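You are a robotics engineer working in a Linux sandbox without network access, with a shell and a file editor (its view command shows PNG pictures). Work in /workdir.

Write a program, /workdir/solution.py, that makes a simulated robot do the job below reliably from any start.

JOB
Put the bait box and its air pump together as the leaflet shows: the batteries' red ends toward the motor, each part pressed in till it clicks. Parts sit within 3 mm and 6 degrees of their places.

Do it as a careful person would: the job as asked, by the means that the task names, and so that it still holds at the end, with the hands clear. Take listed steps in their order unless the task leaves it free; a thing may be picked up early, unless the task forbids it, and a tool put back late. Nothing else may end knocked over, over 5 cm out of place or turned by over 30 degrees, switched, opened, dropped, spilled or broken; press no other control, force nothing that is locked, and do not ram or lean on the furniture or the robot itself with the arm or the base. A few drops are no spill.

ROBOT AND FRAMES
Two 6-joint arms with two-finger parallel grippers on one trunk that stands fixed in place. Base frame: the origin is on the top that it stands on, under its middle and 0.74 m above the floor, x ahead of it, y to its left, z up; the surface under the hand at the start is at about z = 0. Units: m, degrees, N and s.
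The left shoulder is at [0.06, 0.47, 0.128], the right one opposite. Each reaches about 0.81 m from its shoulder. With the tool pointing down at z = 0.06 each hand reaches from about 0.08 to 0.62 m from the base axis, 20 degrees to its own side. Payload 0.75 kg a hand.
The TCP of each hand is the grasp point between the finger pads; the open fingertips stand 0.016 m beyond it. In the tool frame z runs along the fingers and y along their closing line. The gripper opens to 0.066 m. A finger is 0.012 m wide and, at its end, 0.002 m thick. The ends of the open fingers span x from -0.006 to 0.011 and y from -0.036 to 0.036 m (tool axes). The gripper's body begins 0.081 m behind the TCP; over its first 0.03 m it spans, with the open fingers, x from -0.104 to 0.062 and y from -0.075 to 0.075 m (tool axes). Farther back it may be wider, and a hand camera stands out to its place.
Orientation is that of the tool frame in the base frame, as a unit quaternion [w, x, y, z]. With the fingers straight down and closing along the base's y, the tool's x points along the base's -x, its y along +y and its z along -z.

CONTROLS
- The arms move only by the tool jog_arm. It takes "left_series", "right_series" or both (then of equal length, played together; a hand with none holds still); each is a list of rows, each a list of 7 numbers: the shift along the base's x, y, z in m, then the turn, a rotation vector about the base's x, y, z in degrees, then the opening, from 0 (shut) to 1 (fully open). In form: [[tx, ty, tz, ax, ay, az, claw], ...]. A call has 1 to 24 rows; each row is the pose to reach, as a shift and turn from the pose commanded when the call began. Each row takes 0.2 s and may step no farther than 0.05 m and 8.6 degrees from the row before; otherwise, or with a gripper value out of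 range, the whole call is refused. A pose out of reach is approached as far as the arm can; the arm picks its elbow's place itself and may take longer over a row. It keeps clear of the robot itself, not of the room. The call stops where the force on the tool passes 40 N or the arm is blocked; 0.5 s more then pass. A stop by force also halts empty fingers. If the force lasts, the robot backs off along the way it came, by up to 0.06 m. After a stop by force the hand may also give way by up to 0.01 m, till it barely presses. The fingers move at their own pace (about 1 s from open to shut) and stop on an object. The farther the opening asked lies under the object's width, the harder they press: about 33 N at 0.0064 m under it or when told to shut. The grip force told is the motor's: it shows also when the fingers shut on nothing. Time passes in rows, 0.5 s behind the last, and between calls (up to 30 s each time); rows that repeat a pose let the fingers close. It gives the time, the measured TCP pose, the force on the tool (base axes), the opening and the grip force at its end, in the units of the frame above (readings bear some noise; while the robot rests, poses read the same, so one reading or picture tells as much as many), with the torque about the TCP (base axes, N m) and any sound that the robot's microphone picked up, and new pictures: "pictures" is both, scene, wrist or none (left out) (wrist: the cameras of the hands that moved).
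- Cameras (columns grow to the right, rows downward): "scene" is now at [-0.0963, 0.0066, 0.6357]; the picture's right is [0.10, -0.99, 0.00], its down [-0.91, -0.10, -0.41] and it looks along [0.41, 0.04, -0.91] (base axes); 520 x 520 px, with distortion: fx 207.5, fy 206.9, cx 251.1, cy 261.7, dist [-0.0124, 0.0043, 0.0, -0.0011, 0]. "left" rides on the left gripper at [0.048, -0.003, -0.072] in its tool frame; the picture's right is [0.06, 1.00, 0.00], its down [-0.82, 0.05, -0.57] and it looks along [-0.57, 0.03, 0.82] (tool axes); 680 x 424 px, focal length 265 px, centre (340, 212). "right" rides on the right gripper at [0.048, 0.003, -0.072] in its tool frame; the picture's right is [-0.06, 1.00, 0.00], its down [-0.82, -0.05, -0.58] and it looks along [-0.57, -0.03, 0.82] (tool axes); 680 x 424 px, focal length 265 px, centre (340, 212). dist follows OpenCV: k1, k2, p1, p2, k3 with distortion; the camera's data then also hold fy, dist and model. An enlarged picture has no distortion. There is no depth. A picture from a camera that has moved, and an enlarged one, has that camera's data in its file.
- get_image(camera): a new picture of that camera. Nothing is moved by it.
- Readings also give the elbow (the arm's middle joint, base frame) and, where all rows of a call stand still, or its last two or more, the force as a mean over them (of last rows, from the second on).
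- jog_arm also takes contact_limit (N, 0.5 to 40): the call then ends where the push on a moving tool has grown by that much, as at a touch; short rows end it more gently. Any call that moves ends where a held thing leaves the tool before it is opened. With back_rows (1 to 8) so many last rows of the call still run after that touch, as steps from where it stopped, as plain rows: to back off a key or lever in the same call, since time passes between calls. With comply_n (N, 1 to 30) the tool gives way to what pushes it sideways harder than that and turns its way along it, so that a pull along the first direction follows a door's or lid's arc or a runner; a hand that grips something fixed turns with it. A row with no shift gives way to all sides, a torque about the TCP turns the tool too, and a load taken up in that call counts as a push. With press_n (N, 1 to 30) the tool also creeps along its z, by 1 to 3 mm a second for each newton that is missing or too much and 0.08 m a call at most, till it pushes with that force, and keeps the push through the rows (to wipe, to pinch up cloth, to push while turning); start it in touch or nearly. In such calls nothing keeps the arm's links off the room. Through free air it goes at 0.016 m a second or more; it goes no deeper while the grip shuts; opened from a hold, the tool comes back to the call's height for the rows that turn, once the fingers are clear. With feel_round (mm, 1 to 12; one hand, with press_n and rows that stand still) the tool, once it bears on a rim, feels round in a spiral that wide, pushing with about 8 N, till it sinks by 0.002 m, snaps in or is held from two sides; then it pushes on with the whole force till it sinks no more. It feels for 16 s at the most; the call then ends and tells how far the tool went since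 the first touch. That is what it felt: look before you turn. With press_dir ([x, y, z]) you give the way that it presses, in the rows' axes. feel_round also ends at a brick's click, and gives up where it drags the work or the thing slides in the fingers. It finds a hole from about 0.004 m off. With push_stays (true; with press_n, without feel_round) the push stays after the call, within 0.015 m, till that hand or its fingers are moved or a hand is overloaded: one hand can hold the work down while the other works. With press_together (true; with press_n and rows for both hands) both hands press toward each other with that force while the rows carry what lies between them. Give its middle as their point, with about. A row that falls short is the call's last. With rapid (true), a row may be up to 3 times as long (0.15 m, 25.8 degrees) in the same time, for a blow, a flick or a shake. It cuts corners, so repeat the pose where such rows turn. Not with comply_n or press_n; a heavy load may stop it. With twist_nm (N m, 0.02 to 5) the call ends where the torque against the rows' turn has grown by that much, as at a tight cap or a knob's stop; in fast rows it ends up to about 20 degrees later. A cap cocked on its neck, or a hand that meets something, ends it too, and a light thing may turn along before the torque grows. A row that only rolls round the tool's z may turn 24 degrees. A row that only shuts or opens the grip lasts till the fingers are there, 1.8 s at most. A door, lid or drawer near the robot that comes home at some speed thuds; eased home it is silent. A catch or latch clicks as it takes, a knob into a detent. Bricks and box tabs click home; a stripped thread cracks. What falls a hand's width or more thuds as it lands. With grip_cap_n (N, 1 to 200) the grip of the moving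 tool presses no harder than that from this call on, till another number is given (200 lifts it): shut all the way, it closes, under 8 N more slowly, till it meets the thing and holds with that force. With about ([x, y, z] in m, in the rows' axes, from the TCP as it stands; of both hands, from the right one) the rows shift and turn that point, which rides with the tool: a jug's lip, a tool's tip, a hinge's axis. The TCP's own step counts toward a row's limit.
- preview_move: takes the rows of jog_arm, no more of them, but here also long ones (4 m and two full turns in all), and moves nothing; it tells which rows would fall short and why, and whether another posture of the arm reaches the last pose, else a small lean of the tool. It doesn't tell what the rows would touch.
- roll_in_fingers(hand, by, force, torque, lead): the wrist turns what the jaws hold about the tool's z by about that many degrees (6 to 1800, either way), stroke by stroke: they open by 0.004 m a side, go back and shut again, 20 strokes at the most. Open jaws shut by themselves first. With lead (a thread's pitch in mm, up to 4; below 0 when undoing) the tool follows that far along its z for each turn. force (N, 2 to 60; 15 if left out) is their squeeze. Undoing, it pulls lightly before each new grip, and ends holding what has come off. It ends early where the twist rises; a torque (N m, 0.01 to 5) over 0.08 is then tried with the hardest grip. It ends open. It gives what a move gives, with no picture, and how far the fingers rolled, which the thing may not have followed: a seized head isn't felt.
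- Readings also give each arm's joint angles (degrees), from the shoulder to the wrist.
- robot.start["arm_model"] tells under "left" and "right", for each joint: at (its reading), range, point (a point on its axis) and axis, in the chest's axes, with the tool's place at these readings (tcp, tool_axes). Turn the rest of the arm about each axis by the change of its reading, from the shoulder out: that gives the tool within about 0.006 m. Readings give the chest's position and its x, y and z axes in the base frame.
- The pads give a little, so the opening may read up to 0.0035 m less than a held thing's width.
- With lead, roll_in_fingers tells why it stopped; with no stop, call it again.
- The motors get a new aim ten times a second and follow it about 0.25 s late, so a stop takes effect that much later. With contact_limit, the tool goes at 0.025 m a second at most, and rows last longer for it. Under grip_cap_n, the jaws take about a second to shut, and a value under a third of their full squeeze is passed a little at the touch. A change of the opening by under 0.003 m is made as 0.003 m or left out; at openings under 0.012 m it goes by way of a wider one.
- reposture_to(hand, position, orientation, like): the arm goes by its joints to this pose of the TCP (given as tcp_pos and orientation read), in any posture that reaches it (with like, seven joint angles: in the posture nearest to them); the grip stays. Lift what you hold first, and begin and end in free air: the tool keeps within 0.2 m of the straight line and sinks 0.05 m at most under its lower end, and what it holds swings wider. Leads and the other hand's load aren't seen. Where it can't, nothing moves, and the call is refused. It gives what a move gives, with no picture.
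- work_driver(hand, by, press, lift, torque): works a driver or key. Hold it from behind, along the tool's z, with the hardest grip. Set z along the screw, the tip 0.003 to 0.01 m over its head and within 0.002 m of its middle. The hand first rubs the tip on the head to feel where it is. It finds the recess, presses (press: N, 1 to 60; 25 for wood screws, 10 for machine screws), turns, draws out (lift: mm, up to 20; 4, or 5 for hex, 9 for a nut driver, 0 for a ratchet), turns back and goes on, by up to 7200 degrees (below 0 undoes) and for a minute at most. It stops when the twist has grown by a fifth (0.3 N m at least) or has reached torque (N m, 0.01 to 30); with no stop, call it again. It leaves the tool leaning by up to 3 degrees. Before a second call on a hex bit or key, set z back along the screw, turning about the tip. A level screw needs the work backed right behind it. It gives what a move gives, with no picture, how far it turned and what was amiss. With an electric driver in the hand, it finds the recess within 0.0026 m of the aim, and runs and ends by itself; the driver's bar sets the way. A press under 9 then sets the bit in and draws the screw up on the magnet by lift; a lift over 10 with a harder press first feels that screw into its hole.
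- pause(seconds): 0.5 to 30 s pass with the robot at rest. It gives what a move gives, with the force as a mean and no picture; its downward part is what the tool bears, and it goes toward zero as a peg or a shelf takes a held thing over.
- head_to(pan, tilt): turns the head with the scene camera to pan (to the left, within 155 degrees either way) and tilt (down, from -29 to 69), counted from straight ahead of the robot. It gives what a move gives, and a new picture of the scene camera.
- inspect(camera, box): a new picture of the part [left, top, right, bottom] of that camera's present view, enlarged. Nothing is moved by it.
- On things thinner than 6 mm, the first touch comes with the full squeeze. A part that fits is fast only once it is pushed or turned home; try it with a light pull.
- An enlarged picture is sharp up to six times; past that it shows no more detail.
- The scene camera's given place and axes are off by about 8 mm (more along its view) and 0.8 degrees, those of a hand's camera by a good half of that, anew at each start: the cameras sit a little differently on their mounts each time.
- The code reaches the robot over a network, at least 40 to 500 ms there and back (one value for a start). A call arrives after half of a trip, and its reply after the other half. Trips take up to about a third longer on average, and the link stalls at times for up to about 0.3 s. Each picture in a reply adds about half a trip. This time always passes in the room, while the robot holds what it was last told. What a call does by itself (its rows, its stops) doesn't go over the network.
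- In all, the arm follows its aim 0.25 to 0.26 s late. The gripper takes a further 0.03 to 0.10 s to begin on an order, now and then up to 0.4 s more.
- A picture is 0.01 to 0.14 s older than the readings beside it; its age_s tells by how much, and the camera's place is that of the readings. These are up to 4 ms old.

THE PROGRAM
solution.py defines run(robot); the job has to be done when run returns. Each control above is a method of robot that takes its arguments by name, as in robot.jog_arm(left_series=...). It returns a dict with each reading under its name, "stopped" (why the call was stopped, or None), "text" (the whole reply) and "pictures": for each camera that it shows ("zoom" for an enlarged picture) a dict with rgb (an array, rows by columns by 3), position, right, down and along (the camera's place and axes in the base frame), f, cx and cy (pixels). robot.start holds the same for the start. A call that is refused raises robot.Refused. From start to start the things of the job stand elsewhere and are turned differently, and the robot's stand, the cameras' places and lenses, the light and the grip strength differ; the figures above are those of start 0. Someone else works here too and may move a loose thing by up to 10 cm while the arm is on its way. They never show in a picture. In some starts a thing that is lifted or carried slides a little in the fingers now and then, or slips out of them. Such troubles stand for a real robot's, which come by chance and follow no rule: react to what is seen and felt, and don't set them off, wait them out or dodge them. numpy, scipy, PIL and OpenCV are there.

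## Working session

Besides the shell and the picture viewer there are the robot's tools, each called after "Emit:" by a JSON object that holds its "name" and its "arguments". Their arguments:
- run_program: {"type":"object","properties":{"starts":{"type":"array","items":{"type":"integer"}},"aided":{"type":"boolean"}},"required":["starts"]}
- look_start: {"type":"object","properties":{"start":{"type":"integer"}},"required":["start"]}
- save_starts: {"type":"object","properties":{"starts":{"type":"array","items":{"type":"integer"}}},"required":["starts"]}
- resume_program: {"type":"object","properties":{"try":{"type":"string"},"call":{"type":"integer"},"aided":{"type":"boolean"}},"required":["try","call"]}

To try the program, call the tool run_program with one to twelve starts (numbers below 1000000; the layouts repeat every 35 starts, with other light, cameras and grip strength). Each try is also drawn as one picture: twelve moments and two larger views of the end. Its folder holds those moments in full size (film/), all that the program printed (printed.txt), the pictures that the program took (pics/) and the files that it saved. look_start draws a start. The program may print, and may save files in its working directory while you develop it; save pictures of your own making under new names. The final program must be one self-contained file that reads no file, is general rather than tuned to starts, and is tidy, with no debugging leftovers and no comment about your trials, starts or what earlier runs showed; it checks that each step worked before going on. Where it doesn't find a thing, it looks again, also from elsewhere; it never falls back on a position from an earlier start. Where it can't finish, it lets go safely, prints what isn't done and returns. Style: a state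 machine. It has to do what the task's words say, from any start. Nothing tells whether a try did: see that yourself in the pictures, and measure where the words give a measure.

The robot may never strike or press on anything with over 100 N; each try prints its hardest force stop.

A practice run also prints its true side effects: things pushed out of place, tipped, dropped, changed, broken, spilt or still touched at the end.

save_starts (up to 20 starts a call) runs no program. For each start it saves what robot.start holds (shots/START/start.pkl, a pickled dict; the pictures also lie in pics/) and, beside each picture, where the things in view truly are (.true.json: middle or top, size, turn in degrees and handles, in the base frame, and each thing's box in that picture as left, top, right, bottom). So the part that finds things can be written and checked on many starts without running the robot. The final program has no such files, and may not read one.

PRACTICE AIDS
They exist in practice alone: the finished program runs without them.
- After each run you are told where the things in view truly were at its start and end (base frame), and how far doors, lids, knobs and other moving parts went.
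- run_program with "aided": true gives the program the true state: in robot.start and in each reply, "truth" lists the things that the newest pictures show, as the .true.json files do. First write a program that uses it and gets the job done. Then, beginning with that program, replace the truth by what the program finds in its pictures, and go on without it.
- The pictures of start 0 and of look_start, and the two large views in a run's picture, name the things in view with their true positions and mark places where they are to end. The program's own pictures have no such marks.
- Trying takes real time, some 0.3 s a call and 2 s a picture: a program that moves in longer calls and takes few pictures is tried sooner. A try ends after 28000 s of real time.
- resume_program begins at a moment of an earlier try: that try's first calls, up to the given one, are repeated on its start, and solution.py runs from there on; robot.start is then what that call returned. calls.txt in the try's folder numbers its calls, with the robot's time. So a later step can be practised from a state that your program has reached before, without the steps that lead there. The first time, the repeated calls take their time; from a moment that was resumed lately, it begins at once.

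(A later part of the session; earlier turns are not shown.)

```bash
cd /workdir && cat src/j_job.py
```

```text
# ---------------------------------------------------------------- the job as a state machine

State = Enum('State', 'SURVEY CHOOSE SEARCH TAKE CARRY SET_DOWN INSERT PUSH CHECK PRESS RECOVER FINISH DONE')

# The narrow passages on a part's way in: the height over its seat to aim from, and the height to feed it down to.
PASSAGES = {'lid': [(11, 2)], 'pump': [(8, 1)], 'battery': [(24, 14)], 'cover': [(38, 28), (24, 14)],
            'pipe': [(75, 58), (16, 5)], 'plug': [(12, 3)]}
THROUGH = 2.5 * MM
# How far over its seat a part may stand, and how far it may lean, when only the click is wanting.
PROUD = {'lid': (4, 5), 'pump': (3, 5), 'battery': (9, 5), 'cover': (4, 5), 'pipe': (6, 9), 'plug': (4, 5)}
# Along x and y and about z: how far a seat may be from where it is seen, and the play that a part has in it.
BIAS, WINDOW = np.array([1.2 * MM, 1.2 * MM, 0.6 * DEG]), np.array([1 * MM, 1 * MM, 1 * DEG])
GENTLE, FIRM = 6, 34
CATCHES_PER_HOLD, PRESSES_PER_HOLD = 7, 2
# How often a state may be tried for one part before the job is given up.
PATIENCE = {State.SEARCH: 8, State.CHOOSE: 30, State.TAKE: 16, State.INSERT: 50, State.PRESS: 8}


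def misfit(part, frame):
    """How a part stands to a frame, in that frame's axes: the shift of its pivot, and its turn."""
    relative = inverse(frame) @ part.frame
    rotation = turn_vector(relative[:3, :3]) * {'battery': 1 - X, 'plug': 1 - Z}.get(part.name, 1)
    return carry(relative, part.pivot) - part.pivot, rotation


def best_dodge(catches):
    """The offset from the seat as seen that is likeliest to let a part in, given the offsets at which it has caught."""
    biases = np.random.default_rng(len(catches)).normal(size=(1000, 3)) * BIAS

    def chances(offsets):
        return np.exp(-0.5 * norm((np.array(offsets)[:, None] - biases) / WINDOW) ** 2)

    return biases[(chances(biases) @ (1 - 0.9 * chances(catches)).prod(0)).argmax()]


class Job:
    """Each state is a method that does one piece of the work, checks it and names the next state."""

    def __init__(self, robot):
        self.cell = Cell(robot)
        self.rig = self.cell.rig
        self.visits, self.trouble = Counter(), None
        self.part = self.arm = self.hold = self.goal = self.lid_seat = None
        self.box_moves, self.presses, self.mishaps, self.clicks, self.catches = 0, 0, 0, 0, []

    def run(self):
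        state = State.SURVEY
        while state is not State.DONE and self.mishaps < 12:
            self.visits[state] += 1
            if state in PATIENCE and any(self.visits[tried] > limit for tried, limit in PATIENCE.items()):
                state = State.FINISH
            try:
                state = getattr(self, state.name.lower())()
            except (Trouble, np.linalg.LinAlgError) as trouble:
                self.trouble, self.mishaps, state = trouble, self.mishaps + 1, State.RECOVER
        left = [part.name for name in SEATS for part in self.cell.named(name) if not part.seated]
        print(f'Not clicked in: {", ".join(left)}. Last trouble: {self.trouble}.' if left else 'All parts are clicked in.')

    # ------------------------------------------------------------ what the states share

    @property
    def parent(self):
        return self.cell.seat_of(self.part)

    @property
    def target(self):
        """Where the part in work is to go: its seat as that now stands, or a place on the table."""
        return self.goal if self.part.seat is None else self.parent.frame @ self.part.seat

    @property
    def height(self):
        return misfit(self.part, self.target)[0][2]

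    def effort_as_held(self, frames, bodies=()):
        """The cost of bringing the part to just over each of these poses, in the hold that it really has."""
        hold = replace(self.hold, frame=inverse(self.part.place))
        return effort([self.arm], [hold], pose(GRAZE * Z) @ np.array(frames), bodies).ravel()

    def over_target(self, rise):
        """The tool's pose that holds the part so high over its target, and aside of where it has caught."""
        x, y, yaw = best_dodge(self.catches) if self.catches else (0, 0, 0)
        aside = pose(self.part.pivot + (x, y, 0), turn(yaw * Z)) @ pose(-self.part.pivot)
        return shifted(self.target @ aside, rise * Z) @ inverse(self.part.place)

    @property
    def clicked(self):
        return self.rig.clicks > self.clicks

    def watch(self):
        """Measure the held part and what is to take it; tells if that is where it was thought to be."""
        cell = self.cell
        for _ in range(2):
            verdicts = cell.look(self.arm, self.part, cell.box)
            if not verdicts[self.part]:
                raise Trouble(f'the {self.part.name} is not seen in the hand')
            seen = verdicts[self.parent], verdicts[cell.marker(cell.box)]
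            if True in seen or False not in seen:
                return True
            cell.box.loosen(16 * JOSTLED)
        return False

    def feed(self, rise, force, beyond):
        clicked = self.arm.sink(self.over_target(rise), force, beyond)
        self.cell.box.loosen(JOSTLED)
        self.part.loosen(SLIDING)
        if clicked:
            self.part.put(self.arm.tool, self.target, LET_GO)
        else:
            self.watch()
        return clicked

    def in_mouth(self):
        (shift, rotation), (height, lean) = misfit(self.part, self.target), PROUD[self.part.name]
        return norm(shift[:2]) < 3 * MM and shift[2] < height * MM and norm(rotation) < lean * DEG

    def note_catch(self):
        """Keep in mind where the part has caught on an edge; after many catches, give up this hold."""
        shift, rotation = misfit(self.part, self.target)
        self.catches.append((*shift[:2], rotation[2]))
        self.trouble = f'the {self.part.name} caught on an edge'
        if len(self.catches) >= CATCHES_PER_HOLD:
            self.arm.shunned.append((self.target @ self.hold.frame, 3))
            raise Trouble(self.trouble)

    def draw_back(self, above=None):
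        """Raise the part till all of it is over a passage, by default the last one."""
        above = above or PASSAGES[self.part.name][-1][0] * MM
        rise = max(above - self.height, 0) + 0.004 + 0.06 * norm(misfit(self.part, self.target)[1][:2])
        self.arm.move(shifted(self.arm.tool.frame, rise * Z), pace=0.005)
        self.part.loosen(SLIDING)

    def let_go(self, parent):
        arm, part = self.arm, self.part
        part.put(parent, part.frame, LET_GO)
        arm.load = None
        arm.grip(self.hold.width + 0.012)
        arm.move(arm.tool.frame @ STAND_OFF)
        arm.grip(OPEN)

    def lift_clear(self):
        """Raise the load straight up till it is clear of everything."""
        arm, rises = self.arm, np.arange(0, 0.11, 0.01)
        gaps = clearance(arm.load.body.shell() + rises[:, None, None] * Z, 0, self.cell.bodies(arm.load), ample=0.02)
        arm.move(shifted(arm.tool.frame, rises[gaps.argmax()] * Z), pace=0.008)

    def aim_at_table(self):
        """Make the nearest place where the hand can lay the part down its target."""
        part, bodies = self.part, self.cell.bodies(self.part)
        places, tolls = free_places(part.name, bodies, *RELAY_GRID)
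        costs = self.effort_as_held(places) + tolls + 5 * norm(places[:, :3, 3] - part.frame[:3, 3])
        nearest = np.argsort(costs)[:40]
        costs = costs[nearest] + self.effort_as_held(places[nearest], bodies)
        if np.isinf(costs.min(initial=np.inf)):
            raise Trouble(f'there is no place to lay the {part.name} down')
        part.seat, self.goal, self.catches = None, places[nearest[costs.argmin()]], []

    def free_seats(self, part):
        """The seats that a part may go to; one that already lies in a seat keeps it."""
        if part.parent or part is self.cell.lid:
            return [part.seat if part.parent else self.lid_seat]
        taken = [other.seat[:3, 3] for other in self.cell.named(part.name) if other.seated]
        return [seat for slot in SEATS[part.name][1] for seat in slot if all(norm(seat[:3, 3] - spot) > MM for spot in taken)]

    def begin(self, part, transfer, seat):
        self.part, self.arm, self.hold, self.goal = part, transfer.arm, transfer.hold, transfer.goal
        part.seat, self.catches, self.presses, self.mishaps = seat, [], 0, 0
        if not part.parent:
            self.clicks = self.rig.clicks
        return State.TAKE

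    # ------------------------------------------------------------ the states

    def survey(self):
        """Find everything, and learn the errors of the arms and the cameras."""
        self.cell.make_way()
        self.rig.turn_head(0, 58)
        self.cell.leaflet.put(None, find_leaflet(self.rig.overview), spread(0, 0))
        self.cell.leaflet.found = True
        self.cell.scan()
        for arm in self.rig.arms:
            self.cell.calibrate(arm)
        return State.SEARCH if self.cell.missing() else State.CHOOSE

    def search(self):
        """Look for what is missing: from where the hand is, from above with the arms away, then from elsewhere."""
        cell = self.cell
        for arm in cell.abroad:
            cell.discover(self.rig.hand_view(arm))
        if cell.missing():
            cell.make_way()
            cell.scan()
        for arm in self.rig.arms:
            for view in cell.tour(arm, STATIONS + LOOKOUTS) if cell.missing() and not arm.load else ():
                cell.study(view)
                cell.discover(view)
                if not cell.missing():
                    break
        if cell.missing():
            self.trouble = f'the {cell.missing()[0].name} is not found'
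        if self.arm and self.arm.load:
            return State.CARRY
        return State.CHECK if self.part and self.part.parent and self.part.root.found and not self.part.seated else State.CHOOSE

    def choose(self):
        """Pick the next part in the leaflet's order, and the arm, the hold and the goal for it."""
        cell, box, arms = self.cell, self.cell.box, self.rig.arms
        name = next((name for name in SEATS if not all(part.seated for part in cell.named(name))), None)
        if name is None:
            return State.FINISH
        for thing in cell.parts:
            marker = cell.marker(thing)
            if not thing.parent and thing.found and marker.doubted and cell.study(cell.overhead(thing))[marker] is False:
                thing.found = False
                return State.SEARCH
        parts = [part for part in cell.named(name) if not part.seated and part.root.found]
        if not parts or not box.found:
            return State.SEARCH
        if name == 'lid':
            loose = [part.body for kind in SEATS for part in cell.named(kind) if part.found]
            transfer, self.lid_seat = best_site(arms, box.frame, loose, cell.bodies(*cell.parts), self.box_moves < 2)
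            if transfer.arm and not cell.lid.parent:
                self.box_moves += 1
                return self.begin(box, transfer, None)
        parts = [part for part in parts if part.parent] or parts
        seats = self.free_seats(parts[0])
        goals = [cell.seat_of(parts[0]).frame @ seat for seat in seats]
        options = {part: next_transfer(arms, name, part.frame, goals, cell.bodies(part)) for part in parts}
        part, transfer = min(options.items(), key=lambda option: option[1].cost)
        if not transfer.arm:
            self.trouble = f'no hand can bring the {name} to its place'
            return State.FINISH
        return self.begin(part, transfer, next((seat for seat, goal in zip(seats, goals) if goal is transfer.goal), None))

    def take(self):
        """Close in on the part under the hand camera's eye, grip it and lift it."""
        cell, arm, part, hold = self.cell, self.arm, self.part, self.hold
        planned = part.frame

        def grasp(back=0.0):
            return part.frame @ hold.frame @ pose(-back * Z)

        def still_there():
            if cell.look(arm, part)[part] is False:
                cell.lose(part)
            shift, rotation = misfit(part, planned)
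            return part.root.found and norm(shift) < 0.02 and norm(rotation) < 15 * DEG

        cell.make_way(arm)
        cell.travel(arm, grasp(0.07), then=grasp())
        if not still_there():
            return State.CHOOSE
        arm.grip(hold.opening)
        arm.move(grasp(0.034))
        if not still_there():
            raise Trouble(f'the {part.name} has moved')
        arm.shunned.append((grasp(), 2))
        arm.settle(grasp(0.02), sideways=1.5 * MM, angle=1 * DEG)
        arm.settle(grasp(), sideways=1 * MM, upright=1.5 * MM, angle=1 * DEG)
        arm.grip(0)
        if abs(arm.read('grip_width') - hold.width) > min(0.005, 0.7 * hold.width):
            part.doubted = True
            raise Trouble(f'the fingers missed the {part.name}')
        if cell.stand.parent is part:
            cell.stand.put(None, cell.stand.frame, spread(0, 0))
            cell.stand.found = True
        in_seat = part.parent and part.seat is not None
        part.put(arm.tool, part.frame, GRIPPED)
        arm.load = part
        if in_seat:
            self.draw_back()
            return State.INSERT
        upward = part.frame[:3, 2] if part is cell.pipe and part.frame[2, 2] > 0.9 else Z
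        arm.move(shifted(arm.tool.frame, hold.lift * upward), pace=0.01)
        part.loosen(SLIDING)
        cell.look(arm, part)
        return State.CARRY

    def carry(self):
        """Bring the part over its target; if the hold it really has won't do there, over a free place instead."""
        cell, arm, part = self.cell, self.arm, self.part
        if part.seat is not None and not cell.box.found:
            return State.SEARCH
        if (self.mishaps > 1 or len(self.catches) >= CATCHES_PER_HOLD
                or np.isinf(self.effort_as_held([self.target], cell.bodies(part))[0])):
            self.aim_at_table()
        cell.make_way(arm)
        cell.travel(arm, self.over_target(self.hold.lift + 0.015), then=self.over_target(0))
        if part.seat is None:
            return State.SET_DOWN
        cell.box.found = self.watch()
        return State.INSERT if cell.box.found else State.SEARCH

    def set_down(self):
        """Lower the part till the table bears it; by feel alone if it can't be seen in the hand."""
        cell, arm, part = self.cell, self.arm, self.part
        seen = self.mishaps < 3 and cell.look(arm, part)[part]
        if seen:
            arm.settle(self.over_target(0.008), sideways=1.5 * MM, angle=1 * DEG)
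        if self.mishaps < 7:
            arm.sink(self.over_target(0), GENTLE, beyond=(6 if seen else 25) * MM)
        self.let_go(None)
        part.put(None, nudged(self.goal, difference(part.frame, self.goal) * (1, 1, 0, 0, 0, 1)), LAID_DOWN)
        if not cell.look(arm, part)[part]:
            cell.lose(part)
        return State.CHOOSE

    def insert(self):
        """Feed the part gently through the next narrow passage."""
        arm, part = self.arm, self.part
        ahead = [passage for passage in np.array(PASSAGES[part.name]) * MM if self.height > passage[1] + THROUGH]
        if not ahead:
            return State.PUSH
        above, through = ahead[0]
        arm.settle(self.over_target(np.clip(self.height, above, above + 0.008)), sideways=1 * MM)
        if not self.watch():
            raise Trouble('the box is not where it was')
        arm.settle(self.over_target(above), sideways=0.5 * MM)
        if self.feed(through, GENTLE, 0):
            self.let_go(self.parent)
            return State.CHECK
        if self.height > through + THROUGH or norm(misfit(part, self.target)[1][:2]) > 4.5 * DEG:
            self.note_catch()
            self.draw_back(above)
        return State.INSERT

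    def push(self):
        """Push the part home in the grip; let go once it is in its seat's mouth.

        A pipe that is held by its tube would twist: it is left on the nozzle, to be taken anew by its bar.
        """
        if self.part is self.cell.pipe and norm(self.hold.frame[:2, 3] - self.part.pivot[:2]) > 0.03:
            self.feed(1.5 * MM, GENTLE, 0)
            self.presses = PRESSES_PER_HOLD
        else:
            self.feed(0, FIRM, 6 * MM)
        if not self.in_mouth():
            self.note_catch()
            self.draw_back()
            return State.INSERT
        self.let_go(self.parent)
        return State.CHECK

    def check(self):
        """Judge the part that was let go: it has to have clicked, and to be seen in its place."""
        cell, part = self.cell, self.part
        if self.clicked:
            part.put(self.parent, self.target, CLICKED)
        verdicts = cell.look(self.arm, part, cell.box)
        if not verdicts[part]:
            cell.make_way()
            verdicts = cell.look(self.arm, part, cell.box)
        if verdicts[part] is False:
            cell.lose(cell.box if verdicts[cell.marker(cell.box)] is False else part)
            return State.SEARCH
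        shift, rotation = misfit(part, self.target)
        if self.clicked and norm(shift) < 3 * MM and norm(rotation) < 6 * DEG:
            part.seated, self.visits = True, Counter()
            return State.CHOOSE
        self.trouble = f'the {part.name} did not click in'
        return State.PRESS if self.in_mouth() and self.presses < PRESSES_PER_HOLD else State.CHOOSE

    def press(self):
        """Push the part home with the fingertips, which bear more than a grip does."""
        cell, part, arms, choices = self.cell, self.part, self.rig.arms, PRESSES[self.part.name]
        self.presses += 1
        costs = effort(arms, choices, [self.target], cell.bodies(part))
        push = cheapest(arms, choices, costs + [[[arm is not self.arm]] for arm in arms], [self.target])
        if not push.arm:
            return State.CHOOSE
        arm = self.arm = push.arm

        def spot(rise):
            return shifted(self.target @ push.hold.frame, (self.height + rise) * Z)

        cell.make_way(arm)
        cell.travel(arm, spot(0.05), then=spot(0))
        if cell.look(arm, part)[part] is False:
            return State.CHECK
        arm.grip(push.hold.opening)
        arm.settle(spot(0.02), sideways=1.5 * MM)
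        arm.settle(spot(0.006), sideways=1 * MM)
        arm.sink(spot(0), FIRM, beyond=0.01)
        arm.move(spot(0.06))
        arm.grip(OPEN)
        cell.box.loosen(JOSTLED)
        part.loosen(LET_GO)
        return State.CHECK

    def recover(self):
        """Get the hand clear after a mishap, and find out what it still holds."""
        arm = self.arm
        if arm is None:
            return State.SURVEY
        if arm.load and abs(arm.read('grip_width') - self.hold.width) > min(0.008, 0.7 * self.hold.width):
            self.cell.lose(arm.load)
            arm.load = None
        if arm.load and self.clicked:
            self.let_go(self.parent)
            return State.CHECK
        if arm.load and self.mishaps > 4:
            self.part.seat, self.goal, self.catches = None, shifted(self.part.frame, -self.part.frame[2, 3] * Z), []
            return State.SET_DOWN
        if arm.load:
            self.lift_clear()
            return State.CARRY
        if arm.read('gripper_force') > 5:
            arm.grip(arm.read('grip_width') + 0.012)
        if arm.tool.frame[2, 3] < 0.2:
            arm.move(arm.tool.frame @ STAND_OFF)
        arm.grip(OPEN)
        return State.SEARCH if self.cell.missing() else State.CHOOSE

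    def finish(self):
        """Lay down whatever is still held, and take the hands away."""
        if self.arm and self.arm.load:
            self.aim_at_table()
            return State.CARRY
        self.cell.make_way()
        return State.DONE


def run(robot):
    Job(robot).run()
```

```bash
cd /workdir && cat src/a_geom.py src/b_shape.py src/c_parts.py
```

```text
"""Assemble the aerated bait box: lid, pump, batteries, cover, air pipe, hatch plug."""
import itertools
from collections import Counter
from contextlib import suppress
from dataclasses import dataclass, field, replace
from enum import Enum

import cv2
import numpy as np
from scipy.linalg import block_diag
from scipy.spatial.transform import Rotation

MM = 0.001
DEG = np.pi / 180
X, Y, Z = np.eye(3)


# ---------------------------------------------------------------- rigid motions

def turn(vector):
    """Rotation matrix of a rotation vector in radians."""
    return cv2.Rodrigues(np.asarray(vector, float))[0]


def turn_vector(matrix):
    return Rotation.from_matrix(matrix).as_rotvec()


def pose(position=(0, 0, 0), axes=None):
    result = np.eye(4)
    result[:3, 3] = position
    if axes is not None:
        result[:3, :3] = axes
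    return result


def inverse(frame):
    return pose(-frame[:3, :3].T @ frame[:3, 3], frame[:3, :3].T)


def carry(frame, points):
    """The points as a frame carries them, or as each of many frames does."""
    moved = np.asarray(points, float) @ np.swapaxes(frame[..., :3, :3], -1, -2)
    return moved + (frame[:3, 3] if frame.ndim == 2 else frame[..., None, :3, 3])


def shifted(frame, shift):
    return pose(frame[:3, 3] + shift, frame[:3, :3])


def nudged(frame, step):
    """The frame shifted by step[:3] and turned about its own origin by step[3:]."""
    return pose(frame[:3, 3] + step[:3], turn(step[3:]) @ frame[:3, :3])


def difference(frame, origin):
    """The step that nudges origin onto frame."""
    return np.r_[frame[:3, 3] - origin[:3, 3], turn_vector(frame[:3, :3] @ origin[:3, :3].T)]


def line(first, last, shift, angle):
    """Frames from after the first up to the last, no farther apart than a shift and an angle."""
    step = difference(last, first)
    count = int(max(norm(step[:3]) / shift, norm(step[3:]) / angle)) + 1
    return [nudged(first, step * (k + 1) / count) for k in range(count)]


def turned(frames, yaws=range(0, 360, 15)):
    """Each of the frames turned about the vertical by each of the angles, in degrees."""
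    return [pose(axes=turn(yaw * DEG * Z)) @ frame for frame in frames for yaw in yaws]


def norm(vector):
    return np.linalg.norm(vector, axis=-1)


def unit(vector):
    return vector / np.maximum(norm(vector), 1e-12)[..., None]


def spread(shift, rotation):
    """Covariance of a pose from its standard deviations along and about the axes."""
    return np.diag(np.r_[np.broadcast_to(shift, 3), np.broadcast_to(rotation, 3)] ** 2.0)

# ---------------------------------------------------------------- solids and their outlines

GREEN, YELLOW, RED, BLUE, PALE, DARK, WOOD, OTHER, ROBOT = range(9)
NOTHING = -1
VIVID = (GREEN, YELLOW, RED, BLUE)
ALONG_X, ALONG_Y = turn(90 * DEG * Y), turn(-90 * DEG * X)


def past_corner(first, second):
    """Signed distance from a square corner, given the distances beyond its two faces."""
    return np.hypot(np.maximum(first, 0), np.maximum(second, 0)) + np.minimum(np.maximum(first, second), 0)


class Solid:
    """An upright prism on a rounded rectangle, which covers boxes and cylinders; given in mm."""

    def __init__(self, colour, centre, size, corner=0.0, bevel=0.0, axes=None, holes=(), traced=True):
        self.colour, self.holes, self.traced = colour, holes, traced
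        self.frame = pose(np.array(centre, float) * MM, axes)
        self.half = np.array(size, float) * MM / 2
        self.bevel = bevel * MM
        self.corner = max(corner, bevel) * MM
        self.radius, self.corners = norm(self.half), self.shell(1)
        self.planes = self.bounding_planes()

    def bounding_planes(self):
        angles = np.arange(0, 360, 15 if self.corner > 5 * MM else 45 if self.corner > MM else 90) * DEG
        ring = np.c_[np.cos(angles), np.sin(angles), 0 * angles]
        normals = np.vstack([ring, Z, -Z] + ([unit(ring + Z), unit(ring - Z)] if self.bevel > MM else []))
        core = self.half - [self.corner, self.corner, self.bevel]
        reach = np.abs(normals) @ core + norm(normals[:, :2]) * (self.corner - self.bevel) + self.bevel
        normals = normals @ self.frame[:3, :3].T
        return normals, reach + normals @ self.frame[:3, 3]

    def span(self, eye, rays):
        """The distances at which rays from the eye enter and leave the solid's hull."""
        normals, reach = self.planes
        rate = rays @ normals.T
        rate[np.abs(rate) < 1e-9] = 1e-9
        meet = (reach - normals @ eye) / rate
        return np.where(rate < 0, meet, -np.inf).max(1), np.where(rate > 0, meet, np.inf).min(1)

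    def hit(self, eye, rays):
        """The distance along each ray to the solid's surface."""
        offset = self.frame[:3, 3] - eye
        near = offset @ offset - (rays @ offset) ** 2 < self.radius ** 2
        result = np.full(len(rays), np.inf)
        if near.any():
            enter, leave = self.span(eye, rays[near])
            for hole in self.holes:
                first, last = hole.span(eye, rays[near])
                enter = np.where((first <= enter) & (enter < last), last, enter)
            result[near] = np.where((enter < leave) & (enter > 0), enter, np.inf)
        return result

    def distance(self, points):
        """Signed distance of points from the solid's hull."""
        x, y, z = (np.abs(carry(inverse(self.frame), points)) - self.half).T
        return past_corner(past_corner(x + self.corner, y + self.corner) - self.corner, z)

    def shell(self, step):
        """Points spread over the faces of the solid's bounding box."""
        ticks = [np.linspace(-half, half, int(np.ceil(2 * half / step)) + 1) for half in self.half]
        grid = np.array(list(itertools.product(*ticks)))
        return carry(self.frame, grid[(np.abs(grid) > self.half - 1e-6).any(1)])

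    def profile(self, step):
        """Evenly spaced points round the rounded rectangle, with their outward normals."""
        core = self.half[:2] - self.corner
        points, normals = [], []
        for k, signs in enumerate([(1, 1), (-1, 1), (-1, -1), (1, -1)]):
            centre, before = core * signs, core * (signs[1], -signs[0])
            count = int(round(norm(centre - before) / step))
            share = (np.arange(count)[:, None] + 0.5) / max(count, 1)
            facing = np.array([np.cos(k * np.pi / 2), np.sin(k * np.pi / 2)])
            points.append(before + share * (centre - before) + self.corner * facing)
            normals.append(np.tile(facing, (count, 1)))
            count = int(round(self.corner * np.pi / 2 / step))
            angles = (k + (np.arange(count) + 0.5) / max(count, 1)) * np.pi / 2
            normals.append(np.c_[np.cos(angles), np.sin(angles)])
            points.append(centre + self.corner * normals[-1])
        points, normals = np.vstack(points), np.vstack(normals)
        return np.c_[points, 0 * points[:, 0]], np.c_[normals, 0 * points[:, 0]]

    def outline(self, eye, step, hollow=False):
        """Points of the silhouette seen from the eye, with the normals that point off the material."""
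        eye = carry(inverse(self.frame), eye)
        rim, side = self.profile(step)
        side = -side if hollow else side
        points, normals = [], []
        for cap in (Z, -Z):
            spine = rim - self.bevel * side + cap * (self.half[2] - self.bevel)
            sight = eye - spine
            to_side, to_cap = (sight * side).sum(1), sight @ cap
            edge = to_side * to_cap < 0
            normals.append(unit(np.abs(to_cap[edge, None]) * side[edge] + np.abs(to_side[edge, None]) * cap))
            points.append(spine[edge] + self.bevel * normals[-1])
        count = 0 if hollow else int(round(2 * (self.half[2] - self.bevel) / step))
        heights = ((np.arange(count) + 0.5) / max(count, 1) * 2 - 1) * (self.half[2] - self.bevel)
        for signs, way in itertools.product(itertools.product((1, -1), repeat=2), (1, -1)):
            centre = (self.half[:2] - self.corner) * signs
            sight = eye[:2] - centre
            if count and norm(sight) > self.corner:
                angle = np.arctan2(sight[1], sight[0]) + way * np.arccos(self.corner / norm(sight))
                normal = np.array([np.cos(angle), np.sin(angle), 0])
                if (normal[:2] * signs >= 0).all():
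                    points.append(np.r_[centre, 0] + self.corner * normal + heights[:, None] * Z)
                    normals.append(np.tile(normal, (count, 1)))
        return carry(self.frame, np.vstack(points)), np.vstack(normals) @ self.frame[:3, :3].T


def block(colour, xs, ys, zs, **rest):
    spans = np.array([xs, ys, zs], float)
    return Solid(colour, spans.mean(1), np.abs(spans[:, 1] - spans[:, 0]), **rest)


def post(colour, x, y, zs, diameter, **rest):
    return Solid(colour, (x, y, np.mean(zs)), (diameter, diameter, zs[1] - zs[0]), diameter / 2, **rest)


def roller(colour, xs, diameter, **rest):
    return Solid(colour, (np.mean(xs), 0, 0), (diameter, diameter, xs[1] - xs[0]), diameter / 2, axes=ALONG_X, **rest)


@dataclass(eq=False)
class Body:
    """A shape, which is a list of solids, at a pose."""
    name: str
    solids: list
    frame: np.ndarray = field(default_factory=pose)

    def at(self, frame):
        return Body(self.name, self.solids, frame)

    def outline(self, eye, step):
        eye = carry(inverse(self.frame), eye)
        pieces = [(*piece.outline(eye, step, piece is not solid), solid.colour)
                  for solid in self.solids if solid.traced for piece in (solid, *solid.holes) if piece.traced]
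        points, normals = (np.vstack([piece[k] for piece in pieces]) for k in (0, 1))
        colours = np.concatenate([np.full(len(piece[0]), piece[2]) for piece in pieces])
        return carry(self.frame, points), normals @ self.frame[:3, :3].T, colours

    def distance(self, points):
        local = carry(inverse(self.frame), points)
        return np.min([solid.distance(local) for solid in self.solids], axis=0)

    def corners(self):
        return carry(self.frame, np.vstack([solid.corners for solid in self.solids]))

    def shell(self, step=0.014):
        return carry(self.frame, np.vstack([solid.shell(step) for solid in self.solids]))


def cast(bodies, eye, rays):
    """Distance and colour of what each ray from the eye meets first."""
    depth, colour = np.full(len(rays), np.inf), np.full(len(rays), NOTHING)
    for body in bodies:
        origin, local = carry(inverse(body.frame), eye), rays @ body.frame[:3, :3]
        for solid in body.solids:
            hit = solid.hit(origin, local)
            colour[hit < depth] = solid.colour
            depth = np.minimum(depth, hit)
    return depth, colour


# ---------------------------------------------------------------- the parts, in mm

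def cradle(x, wings):
    """A black end wall of a battery bay with its low side walls."""
    return [block(DARK, (x - 1.5, x + 1.5), (-16, 16), (10, 30)),
            *(block(DARK, np.add(wings, x), (side * 13.6, side * 16), (10, 24)) for side in (1, -1))]


SHAPES = {
    'box': [block(PALE, (-100, 100), (-70, 70), (0, 84), corner=14, bevel=4),
            *(block(OTHER, (-66, 66), (68 * side, 70.2 * side), (0, 60), traced=False) for side in (1, -1))],
    'lid': [block(GREEN, (-101, 101), (-71, 71), (7, 14), corner=13,
                  holes=(post(GREEN, -52, -26, (6.99, 14.01), 45), post(GREEN, 61, -28, (6.99, 14.01), 23))),
            block(GREEN, (4, 16), (-40, 2), (11, 38), bevel=3),
            block(GREEN, (-85.5, 85.5), (14.5, 61.5), (14, 18.5), traced=False,
                  holes=(block(GREEN, (-83.3, 83.3), (16.7, 59.3), (13.99, 18.51)),))],
    'pump': [block(YELLOW, (-82, 82), (-20, 20), (0, 10), bevel=2),
             block(YELLOW, (40, 82), (-20, 20), (10, 44), bevel=4),
             post(OTHER, 61, 0, (44, 55), 6, traced=False),
             *cradle(-77, (0, 9.5)), *cradle(-22, (-9.5, 9.5)), *cradle(33, (-9.5, 0))],
    'battery': [roller(OTHER, (-25, -23.4), 25), roller(BLUE, (-23.4, 10.6), 26), roller(RED, (10.6, 21.7), 26),
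                roller(OTHER, (21.7, 23), 25), roller(OTHER, (23, 25), 7, traced=False)],
    'cover': [block(DARK, (-60, 60), (-20, 20), (0, 33.5), bevel=0.8)],
    'plug': [post(RED, 0, 0, (0, 8), 42, bevel=0.6), post(RED, 0, 0, (8, 11), 54, bevel=0.6),
             post(RED, 0, 0, (11, 29), 21.5, bevel=0.6)],
    'pipe': [block(PALE, (-7, 7), (-7, 73), (126, 140), bevel=3), post(PALE, 0, 66, (112, 126), 14),
             post(PALE, 0, 0, (29, 126), 6), post(OTHER, 0, 0, (24, 29), 9, traced=False), post(BLUE, 0, 0, (0, 24), 16)],
    'stand': [block(WOOD, (-120, 20), (-45, 45), (0, 8)), block(WOOD, (-20, 20), (-20, 20), (0, 50)),
              *(Solid(WOOD, (x, y, 11), (8, 7, 6)) for x in (-105, -65) for y in (-37.5, -10.5, 10.5, 37.5))],
    'leaflet': [Solid(PALE, (0, 70, 133), (420, 4, 302), axes=turn(-28 * DEG * X))],
}

HAND = [block(ROBOT, (-22, 26), (-75, 75), (-112, -76)), block(ROBOT, (-104, -22), (-22, 22), (-135, -81)),
        block(ROBOT, (26, 62), (-10, 10), (-92, -62)), block(ROBOT, (-32, 32), (-32, 32), (-215, -112))]
FIXTURES = [Body('pole', [post(ROBOT, 0, 0, (0, 50), 100), Solid(ROBOT, (-85, 0, 210), (64, 64, 440), axes=turn(-22 * DEG * Y))]),
            *(Body('mount', [post(ROBOT, 45, y, (0, 12), 240), post(ROBOT, 60, y, (12, 170), 200)]) for y in (470, -470))]


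class Finger:
    """The outline that one fingertip shows to its own hand's camera."""
    traced, holes, colour = True, (), DARK
    CORNERS = np.array([[-17.8, 4.5, -30], [-1.4, 0, 16], [8.4, 0, 16], [8.4, 1.9, 16], [14.7, 14.5, -14]]) * MM
    HULLS = (np.array([[-1.4, 0, 16], [8.4, 0, 16], [-1.4, 2, 16], [8.4, 2, 16], [-26, 6, -52], [-26, 26, -52],
                       [21, 5, -40], [21, 25, -40]]) * MM,
             np.array([[x, y, z] for x, z in ((20, -37), (27, -47), (30, -54), (27, -61), (10, -60))
                       for y in (5, 26.5)]) * MM)

    def __init__(self, side, opening):
        self.corners, *self.hulls = [(points + opening / 2 * Y) * (1, side, 1) for points in (self.CORNERS, *self.HULLS)]

    def outline(self, eye, step, hollow=False):
        points, normals = [], []
        for first, last in (self.corners[:2], self.corners[1:3], self.corners[3:]):
            share = np.linspace(0.08, 0.92, int(norm(last - first) / step))[:, None]
            points.append(first + share * (last - first))
            normal = unit(np.cross(last - first, points[-1] - eye))
            normals.append(normal * np.sign(normal @ (first - self.corners.mean(0)))[:, None])
        return np.vstack(points), np.vstack(normals)

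    def hit(self, eye, rays):
        return np.full(len(rays), np.inf)

    def shell(self):
        tip, root = self.hulls[0][:4], self.hulls[0][[4, 6, 5, 7]]
        return np.vstack([tip + share * (root - tip) for share in np.linspace(0, 1.2, 10)])
```

```bash
cd /workdir && cat src/d_vision.py src/e_kin.py
```

```text
# ---------------------------------------------------------------- pictures

TABLE_COLOUR = np.array([5.22, 5.01, 4.71])
SWELLING = 0.4  # pixels
WORK_AREA = np.array([[-0.06, -0.54], [0.75, 0.63]])


def soft(value):
    return 0.5 + 0.5 * np.tanh(value)


def tint(logs, colour):
    """How far log RGB values lean to a colour; about zero on the colour's border, one well inside it."""
    red, blue = logs[..., 0] - logs[..., 1], logs[..., 2] - logs[..., 1]
    light = logs.max(-1)
    if colour == GREEN:
        return np.minimum((-red - 0.06) / 0.12, (0.04 - blue) / 0.08)
    if colour == YELLOW:
        return np.minimum((-blue - 1.3 * red - 0.27) / 0.2, (red + 0.12) / 0.08)
    if colour == RED:
        return (red + 0.8 * blue - 0.2) / 0.18
    if colour == BLUE:
        return np.minimum((blue - red - 0.25) / 0.25, (blue - 0.06) / 0.12)
    if colour == WOOD:
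        return np.min([(red - blue - 0.28) / 0.12, (red - 0.02) / 0.08, -tint(logs, RED), -tint(logs, YELLOW)], 0)
    if colour == PALE:
        return np.min([(0.35 - np.abs(red - blue)) / 0.14, (red + 0.12) / 0.05, (light - 4.3) / 0.3], 0)
    return (5.3 - light) / 0.4 - np.maximum(light - logs.min(-1) - 0.2, 0) / 0.16 - np.maximum(-red - 0.1, 0) / 0.1


def camera_frame(picture):
    """The camera's pose as read, with x to the right, y down and z along the view."""
    axes = np.c_[picture['right'], picture['down'], picture['along']]
    return pose(picture['position'], Rotation.from_matrix(axes).as_matrix())


class View:
    """A picture, and the link that stands for its pinhole camera."""

    def __init__(self, picture, camera):
        self.rgb, self.focal = picture['rgb'], picture['f']
        self.centre = np.array([picture['cx'], picture['cy']]) - 0.5
        self.camera, self.frame = camera, camera.frame
        self.logs = np.log(cv2.GaussianBlur(self.rgb.astype(np.float32), (0, 0), 0.6) + 10) - camera.colour_cast
        self.size = np.array(self.rgb.shape[1::-1])
        self.robot = []
        self.masked = np.zeros(self.rgb.shape[:2], np.uint8)

    @property
    def eye(self):
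        return self.frame[:3, 3]

    def project(self, points):
        local = carry(inverse(self.frame), points)
        depth = np.maximum(local[..., 2], 0.005)
        return local[..., :2] / depth[..., None] * self.focal + self.centre, depth

    def rays(self, pixels):
        flat = (np.asarray(pixels, float) - self.centre) / self.focal
        return unit(np.concatenate([flat, np.ones_like(flat[..., :1])], -1)) @ self.frame[:3, :3].T

    def at_height(self, pixels, height):
        rays = self.rays(pixels)
        return self.eye + rays * ((height - self.eye[2]) / np.minimum(rays[..., 2:], -1e-3))

    def grid(self, stride, first=(0, 0), last=None):
        """Pixels a stride apart, from a first cell of the grid to a last one."""
        last = self.size // stride if last is None else last
        return np.stack(np.meshgrid(*map(np.arange, first, last)), -1) * stride

    def over_table(self, pixels, height=0.0):
        spots = self.at_height(pixels, height)[..., :2]
        return self.shows(pixels) & ((spots > WORK_AREA[0]) & (spots < WORK_AREA[1])).all(-1)

    def balance(self):
        """Learn the camera's brightness and colour cast from the wood of the table."""
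        pixels = self.grid(4)
        pixels = pixels[self.over_table(pixels) & (self.rays(pixels)[..., 2] < -0.6)]
        logs = self.logs[pixels[:, 1], pixels[:, 0]]
        wood = logs[logs[:, 0] - logs[:, 2] > 0.28]
        if len(wood) > 200:
            cast = (np.median(wood, 0) - TABLE_COLOUR).astype(np.float32)
            self.logs, self.camera.colour_cast = self.logs - cast, self.camera.colour_cast + cast

    def mask(self, points):
        """Leave out the part of the picture that the hull of these points covers."""
        hull = cv2.convexHull(np.clip(self.project(points)[0], -9000, 9000).astype(np.int32))
        cv2.fillConvexPoly(self.masked, hull, 1)
        cv2.polylines(self.masked, [hull], True, 1, 7)

    def shows(self, pixels, margin=4):
        inside = ((pixels >= margin) & (pixels < self.size - margin)).all(-1)
        spots = np.clip(pixels, 0, self.size - 1).astype(int)
        return inside & (self.masked[spots[..., 1], spots[..., 0]] == 0)


@dataclass
class Edges:
    """The visible outline points of some bodies in one view."""
    view: View
    points: np.ndarray
    normals: np.ndarray
    inside: np.ndarray
    outside: np.ndarray
    length: float

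    @property
    def extent(self):
        return len(self.points) * self.length

    def projected(self):
        """Pixels, outward directions in the picture, and pixels per metre."""
        pixels, depth = self.view.project(self.points)
        local = self.normals @ self.view.frame[:3, :3]
        return pixels, unit(local[:, :2]), self.view.focal / depth

    def slopes(self, pivot):
        """How each point moves along its outward direction, in pixels, when the bodies are nudged about the pivot."""
        pixels, outward, scale = self.projected()
        slant = (outward * (pixels - self.view.centre)).sum(1) / self.view.focal
        gradient = (np.c_[outward, -slant] * scale[:, None]) @ self.view.frame[:3, :3].T
        return np.c_[gradient, np.cross(self.points - pivot, gradient)]

    def response(self, reach):
        """For each point and each offset within reach: how well an edge there fits the colours expected."""
        pixels, outward, _ = self.projected()
        offsets = np.arange(-reach - 3, reach + 4)
        spots = (pixels[:, None] + offsets[:, None] * outward[:, None]).astype(np.float32)
        along = (outward[:, None, ::-1] * (1, -1)).astype(np.float32)
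        logs = np.mean([cv2.remap(self.view.logs, spots + k * along, None, cv2.INTER_LINEAR,
                                  borderMode=cv2.BORDER_REPLICATE) for k in (-1, 0, 1)], 0)
        values = np.exp(logs / 2)
        strength = norm(values[:, 4:-2] - values[:, 2:-4])
        inner, outer = (logs[:, :-6] + logs[:, 1:-5]) / 2, (logs[:, 6:] + logs[:, 5:-1]) / 2
        match = np.zeros_like(strength)
        for colour in np.unique(self.inside):
            rows = self.inside == colour
            own, beyond = tint(inner[rows], colour), tint(outer[rows], colour)
            match[rows] = soft(3 * own + 1) * soft(3 * (own - beyond) - 2) * soft(2 + (colour == DARK) * 2 - 2 * beyond)
        for colour in set(self.outside) & set(VIVID):
            rows = self.outside == colour
            match[rows] *= 0.15 + 0.85 * soft(2 * tint(outer[rows], colour) + 1.5)
        return strength, match * np.tanh(strength / 0.8) * self.view.shows(spots[:, 3:-3])

    def candidates(self, reach):
        """Offsets and scores of the three best edges near each point."""
        strength, score = self.response(reach)
        before, middle, after = strength[:, :-2], strength[:, 1:-1], strength[:, 2:]
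        peaks = np.where((middle >= before) & (middle > after), score[:, 1:-1], 0)
        best = np.argsort(-peaks, axis=1)[:, :3]
        before, middle, after, peaks = (np.take_along_axis(a, best, 1) for a in (before, middle, after, peaks))
        fine = 0.5 * (before - after) / np.minimum(before - 2 * middle + after, -1e-6)
        return best - reach + 1 + np.clip(fine, -0.5, 0.5), peaks


def visible_edges(view, bodies, others):
    """The outline of the bodies where it stands against another colour and nothing hides it."""
    depth = min(max(norm(body.frame[:3, 3] - view.eye), 0.1) for body in bodies)
    step = np.clip(5 * depth / view.focal, 1.2 * MM, 4 * MM)
    points, normals, inside = (np.concatenate(a) for a in zip(*[body.outline(view.eye, step) for body in bodies]))
    pixels, depth = view.project(points)
    near = view.shows(pixels) & (depth > 0.02)
    points, normals, inside = points[near], normals[near], inside[near]
    one_pixel = normals * depth[near, None] / view.focal
    beside, within = points + 0.3 * MM * normals + 1.5 * one_pixel - view.eye, points - 3 * one_pixel - view.eye
    met, outside = cast([*bodies, *others, *view.robot], view.eye, unit(beside))
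    keep = (met > norm(beside) - 2.5 * MM) & (outside != inside) & ~((outside == ROBOT) & (inside == DARK))
    met, _ = cast([*others, *view.robot], view.eye, unit(within))
    keep &= (met > norm(within) - 2.5 * MM) & ((inside != OTHER) | np.isin(outside, VIVID))
    keep &= np.isin(inside, VIVID) | (outside != NOTHING) | view.over_table(pixels[near])
    own = cast(bodies, view.eye, unit(points - normals * 0.5 * MM - view.eye))[1]
    keep &= (own == inside) | (own == NOTHING)
    plain = inside == OTHER
    normals[plain], inside[plain], outside[plain] = -normals[plain], outside[plain], OTHER
    return Edges(view, points[keep], normals[keep], inside[keep], outside[keep], step)


# ---------------------------------------------------------------- fitting shapes to pictures

@dataclass
class Fit:
    """A fitted pose, with the share and the length of the visible outline that lie on edges there."""
    frame: np.ndarray
    evidence: np.ndarray
    share: float
    length: float


def coarse_step(outlines, pivot, covariance, random):
    """Search the prior's range at random for the nudge that lays the outlines on matching edges."""
    spread = np.linalg.cholesky(covariance)
    tables = []
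    for edges in outlines:
        slopes = edges.slopes(pivot)
        reach = int(np.clip(2.5 * np.percentile(norm(slopes @ spread), 80), 6, 90))
        tables.append((slopes, reach, edges.response(reach)[1].astype(np.float32)))
    best = np.zeros((1, 6))
    for width in (1.0, 0.5, 0.25, 0.12, 0.06):
        trials = np.vstack([best, best[random.integers(len(best), size=700)] + width * random.normal(size=(700, 6))])
        total = -0.004 * (trials ** 2).sum(1) * sum(len(slopes) for slopes, _, _ in tables)
        for slopes, reach, score in tables:
            blur = max(1.0, width * reach / 8)
            widened = cv2.GaussianBlur(cv2.dilate(score, np.ones((1, 2 * int(blur / 2) + 1), np.uint8)),
                                       (2 * int(3 * blur) + 1, 1), blur)
            offsets = np.rint(trials @ (slopes @ spread).T).astype(int)
            found = widened[np.arange(len(slopes)), np.clip(offsets + reach, 0, 2 * reach)]
            total += (found * (np.abs(offsets) <= reach)).sum(1)
        best = trials[np.argsort(-total)[:12]]
    return spread @ best[0]


def fit(bodies, frame, prior, views, others=(), search=True):
    """Move bodies that ride on a frame until their outlines lie on the pictures' edges.

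    The prior is the information on the frame as given; the evidence returned is that of the pictures alone.
    Blur makes outlines look a little swollen or shrunk, which is fitted along as a seventh unknown.
    """
    start, result = frame, Fit(frame, np.zeros((6, 6)), 0.0, 0.0)
    mounts = [inverse(frame) @ body.frame for body in bodies]

    def outlines():
        moved = [body.at(frame @ mount) for body, mount in zip(bodies, mounts)]
        return [edges for edges in (visible_edges(view, moved, others) for view in views) if len(edges.points) > 3]

    random = np.random.default_rng(0)
    for narrowing in (1.0, 0.15) if search else ():
        if seen := outlines():
            frame = nudged(frame, coarse_step(seen, frame[:3, 3], np.linalg.inv(prior) * narrowing, random))
    for reach, widths in ((10, (5, 4, 3, 2)), (6, (3, 2, 1.5, 1)), (4, (1.5, 1, 1, 1))):
        if not (seen := outlines()):
            return result
        slopes = np.pad(np.vstack([edges.slopes(frame[:3, 3]) for edges in seen]), ((0, 0), (0, 1)), constant_values=1)
        offsets, scores = (np.vstack(a) for a in zip(*[edges.candidates(reach) for edges in seen]))
        noise = np.concatenate([np.hypot(0.5, 0.2 * MM * edges.projected()[2]) for edges in seen])
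        lengths = np.concatenate([np.full(len(edges.points), edges.length) for edges in seen])
        step, behind, known = np.zeros(7), np.r_[difference(frame, start), 0], block_diag(prior, SWELLING ** -2)
        for width in widths:
            misses = offsets - (slopes @ step)[:, None]
            likely = scores * np.exp(-0.5 * (misses / (1.3 * width * noise[:, None])) ** 2)
            likely /= likely.sum(1, keepdims=True) + 0.15
            weight = likely.sum(1) * lengths / 0.012 / noise ** 2
            evidence = slopes.T @ (slopes * weight[:, None])
            pull = slopes.T @ ((likely * misses).sum(1) * lengths / 0.012 / noise ** 2)
            step += np.linalg.solve(evidence + known, pull - known @ (behind + step))
        frame = nudged(frame, step[:6])
        evidence = evidence[:6, :6] - np.outer(evidence[6, :6], evidence[6, :6]) / (evidence[6, 6] + known[6, 6])
        close = ((np.abs(offsets - (slopes @ step)[:, None]) < 2.2 * noise[:, None]) & (scores > 0.15)).any(1)
        result = Fit(frame, evidence, lengths[close].sum() / lengths.sum(), lengths[close].sum())
    return result



# ---------------------------------------------------------------- what is believed about poses

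class Belief:
    """One Kalman filter over all links: the arms' errors, the cameras' mounts and the poses of the things."""

    def __init__(self):
        self.links, self.covariance = [], np.zeros((0, 0))

    def enrol(self, link):
        self.links.append(link)
        self.covariance = np.pad(self.covariance, (0, 6))
        return slice(len(self.covariance) - 6, len(self.covariance))

    def correct(self, slopes, prior, step, evidence):
        """Take in a fit that began with this prior and moved by this step."""
        gain = self.covariance @ slopes.T @ prior
        self.covariance -= gain @ (np.linalg.inv(prior) - np.linalg.inv(prior + evidence)) @ gain.T
        self.covariance = (self.covariance + self.covariance.T) / 2
        for link in self.links:
            error = gain[link.rows] @ step
            link.place = link.place @ pose(error[:3], turn(error[3:]))


class Link:
    """A frame that hangs at an uncertain place on its parent and may move on from there in a known way."""

    def __init__(self, belief, parent, place, covariance):
        self.belief, self.motion, self.pivot = belief, pose(), np.zeros(3)
        self.rows = belief.enrol(self)
        self.hang(parent, place, covariance)

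    def hang(self, parent, place, covariance):
        """Forget the old place; the covariance is given in the parent's axes."""
        self.parent, self.place = parent, place
        self.fade(0.0)
        self.loosen(covariance)

    def fade(self, memory):
        self.belief.covariance[self.rows] *= memory
        self.belief.covariance[:, self.rows] *= memory

    def loosen(self, covariance):
        """Allow for more shift, and for more turn about the pivot."""
        axes = np.kron(np.eye(2), self.place[:3, :3].T)
        axes[:3, 3:] = np.cross(self.pivot, self.place[:3, :3]).T
        self.belief.covariance[self.rows, self.rows] += axes @ covariance @ axes.T

    @property
    def origin(self):
        return self.parent.frame @ self.place if self.parent else self.place

    @property
    def frame(self):
        return self.origin @ self.motion

    def slopes(self, pivot):
        """How a point that rides on the link shifts, and the link turns, with each error of the belief."""
        result = self.parent.slopes(pivot) if self.parent else np.zeros((6, len(self.belief.covariance)))
        origin = self.origin
        axes = origin[:3, :3]
        result[:, self.rows] = np.block([[axes, np.cross(axes.T, pivot - origin[:3, 3]).T], [0 * axes, axes]])
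        return result


class Camera(Link):
    colour_cast = 0


class Thing(Link):
    """A part or an obstacle. Its parent is a hand, the part that it sits in, or None on the table."""

    def __init__(self, belief, name):
        super().__init__(belief, None, pose(), spread(0, 0))
        self.name, self.found, self.doubted = name, False, False
        self.seat, self.seated = None, False

    @property
    def root(self):
        """The thing on the table or in a hand that this one rides on, or the thing itself."""
        return self.parent.root if isinstance(self.parent, Thing) else self

    def put(self, parent, frame, covariance):
        self.hang(parent, inverse(parent.frame) @ frame if parent else frame, covariance)

    @property
    def body(self):
        return Body(self.name, SHAPES[self.name], self.frame)


# ---------------------------------------------------------------- arm kinematics

DOWN = np.diag([-1.0, 1.0, -1.0])


def pointing(yaw, pitch=0.0):
    """Tool axes: fingers down, then leaned by pitch about the closing line, then turned by yaw."""
    return turn(yaw * Z) @ turn(-pitch * Y) @ DOWN


def chain(places, angles):
    """The frames of an arm's six links, the last of which is the tool's."""
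    steps = [place @ pose(axes=turn(axis * angle)) for place, axis, angle in zip(places, Kinematics.AXES, angles)]
    return list(itertools.accumulate(steps, np.matmul))


class Kinematics:
    """The ideal arm: swing, shoulder, elbow, forearm roll, wrist pitch and spin, sized by the robot's own model."""
    AXES = (Z, Y, Y, Z, Y, Z)

    def __init__(self, model, chest):
        joints = [0, 1, 3, 4, 5, 6]
        shoulder, elbow, wrist = np.array(model['point'])[[1, 3, 5]]
        self.shoulder = shoulder + chest
        self.upper, self.fore, self.hand = norm(np.diff([shoulder, elbow, wrist, model['tcp']], axis=0))
        outward = np.cross(model['axis'][1], Z)
        crank = np.arctan2((elbow - shoulder) @ outward, (elbow - shoulder)[2]) - model['at'][1] * DEG
        self.limits = np.radians(model['range'])[joints] + crank * np.c_[[0, 1, -1, 0, 0, 0]]
        self.places = [pose(self.shoulder), pose(), pose(self.upper * Z), pose(self.fore * Z), pose(), pose(self.hand * Z)]

    def tool(self, angles):
        return chain(self.places, angles)[-1]

    def levers(self, angles):
        """How fast the tool rises as each joint turns."""
        links = chain(self.places, angles)
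        return np.array([np.cross(link[:3, :3] @ axis, links[-1][:3, 3] - link[:3, 3])[2] for link, axis in zip(links, self.AXES)])

    def solve(self, tools):
        """Joint angles for tool poses, elbow up and wrist unflipped, and the reach that the arm has to spare."""
        fingers, closing = tools[..., :3, 2], tools[..., :3, 1]
        wrist = tools[..., :3, 3] - self.hand * fingers - self.shoulder
        swing, flat, span = np.arctan2(wrist[..., 1], wrist[..., 0]), norm(wrist[..., :2]), norm(wrist)
        lift = np.arccos(np.clip((self.upper ** 2 + span ** 2 - self.fore ** 2) / (2 * self.upper * span), -1, 1))
        bend = np.arccos(np.clip((span ** 2 - self.upper ** 2 - self.fore ** 2) / (2 * self.upper * self.fore), -1, 1))
        upper = np.arctan2(flat, wrist[..., 2]) - lift
        across = np.stack([-np.sin(swing), np.cos(swing), 0 * swing], -1)
        along = np.stack([np.sin(upper + bend) * np.cos(swing), np.sin(upper + bend) * np.sin(swing),
                          np.cos(upper + bend)], -1)
        hinge = unit(np.cross(along, fingers))
        roll = np.arctan2((np.cross(across, hinge) * along).sum(-1), (across * hinge).sum(-1))
        spin = np.arctan2((np.cross(hinge, closing) * fingers).sum(-1), (hinge * closing).sum(-1))
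        pitch = np.arccos(np.clip((along * fingers).sum(-1), -1, 1))
        return np.stack([swing, upper, bend, roll, pitch, spin], -1), self.upper + self.fore - span

    def forearm(self, tools):
        """Where the elbow and the wrist are at these tool poses."""
        swing, upper = np.moveaxis(self.solve(tools)[0][..., :2], -1, 0)
        way = np.stack([np.sin(upper) * np.cos(swing), np.sin(upper) * np.sin(swing), np.cos(upper)], -1)
        return self.shoulder + self.upper * way, tools[..., :3, 3] - self.hand * tools[..., :3, 2]
```

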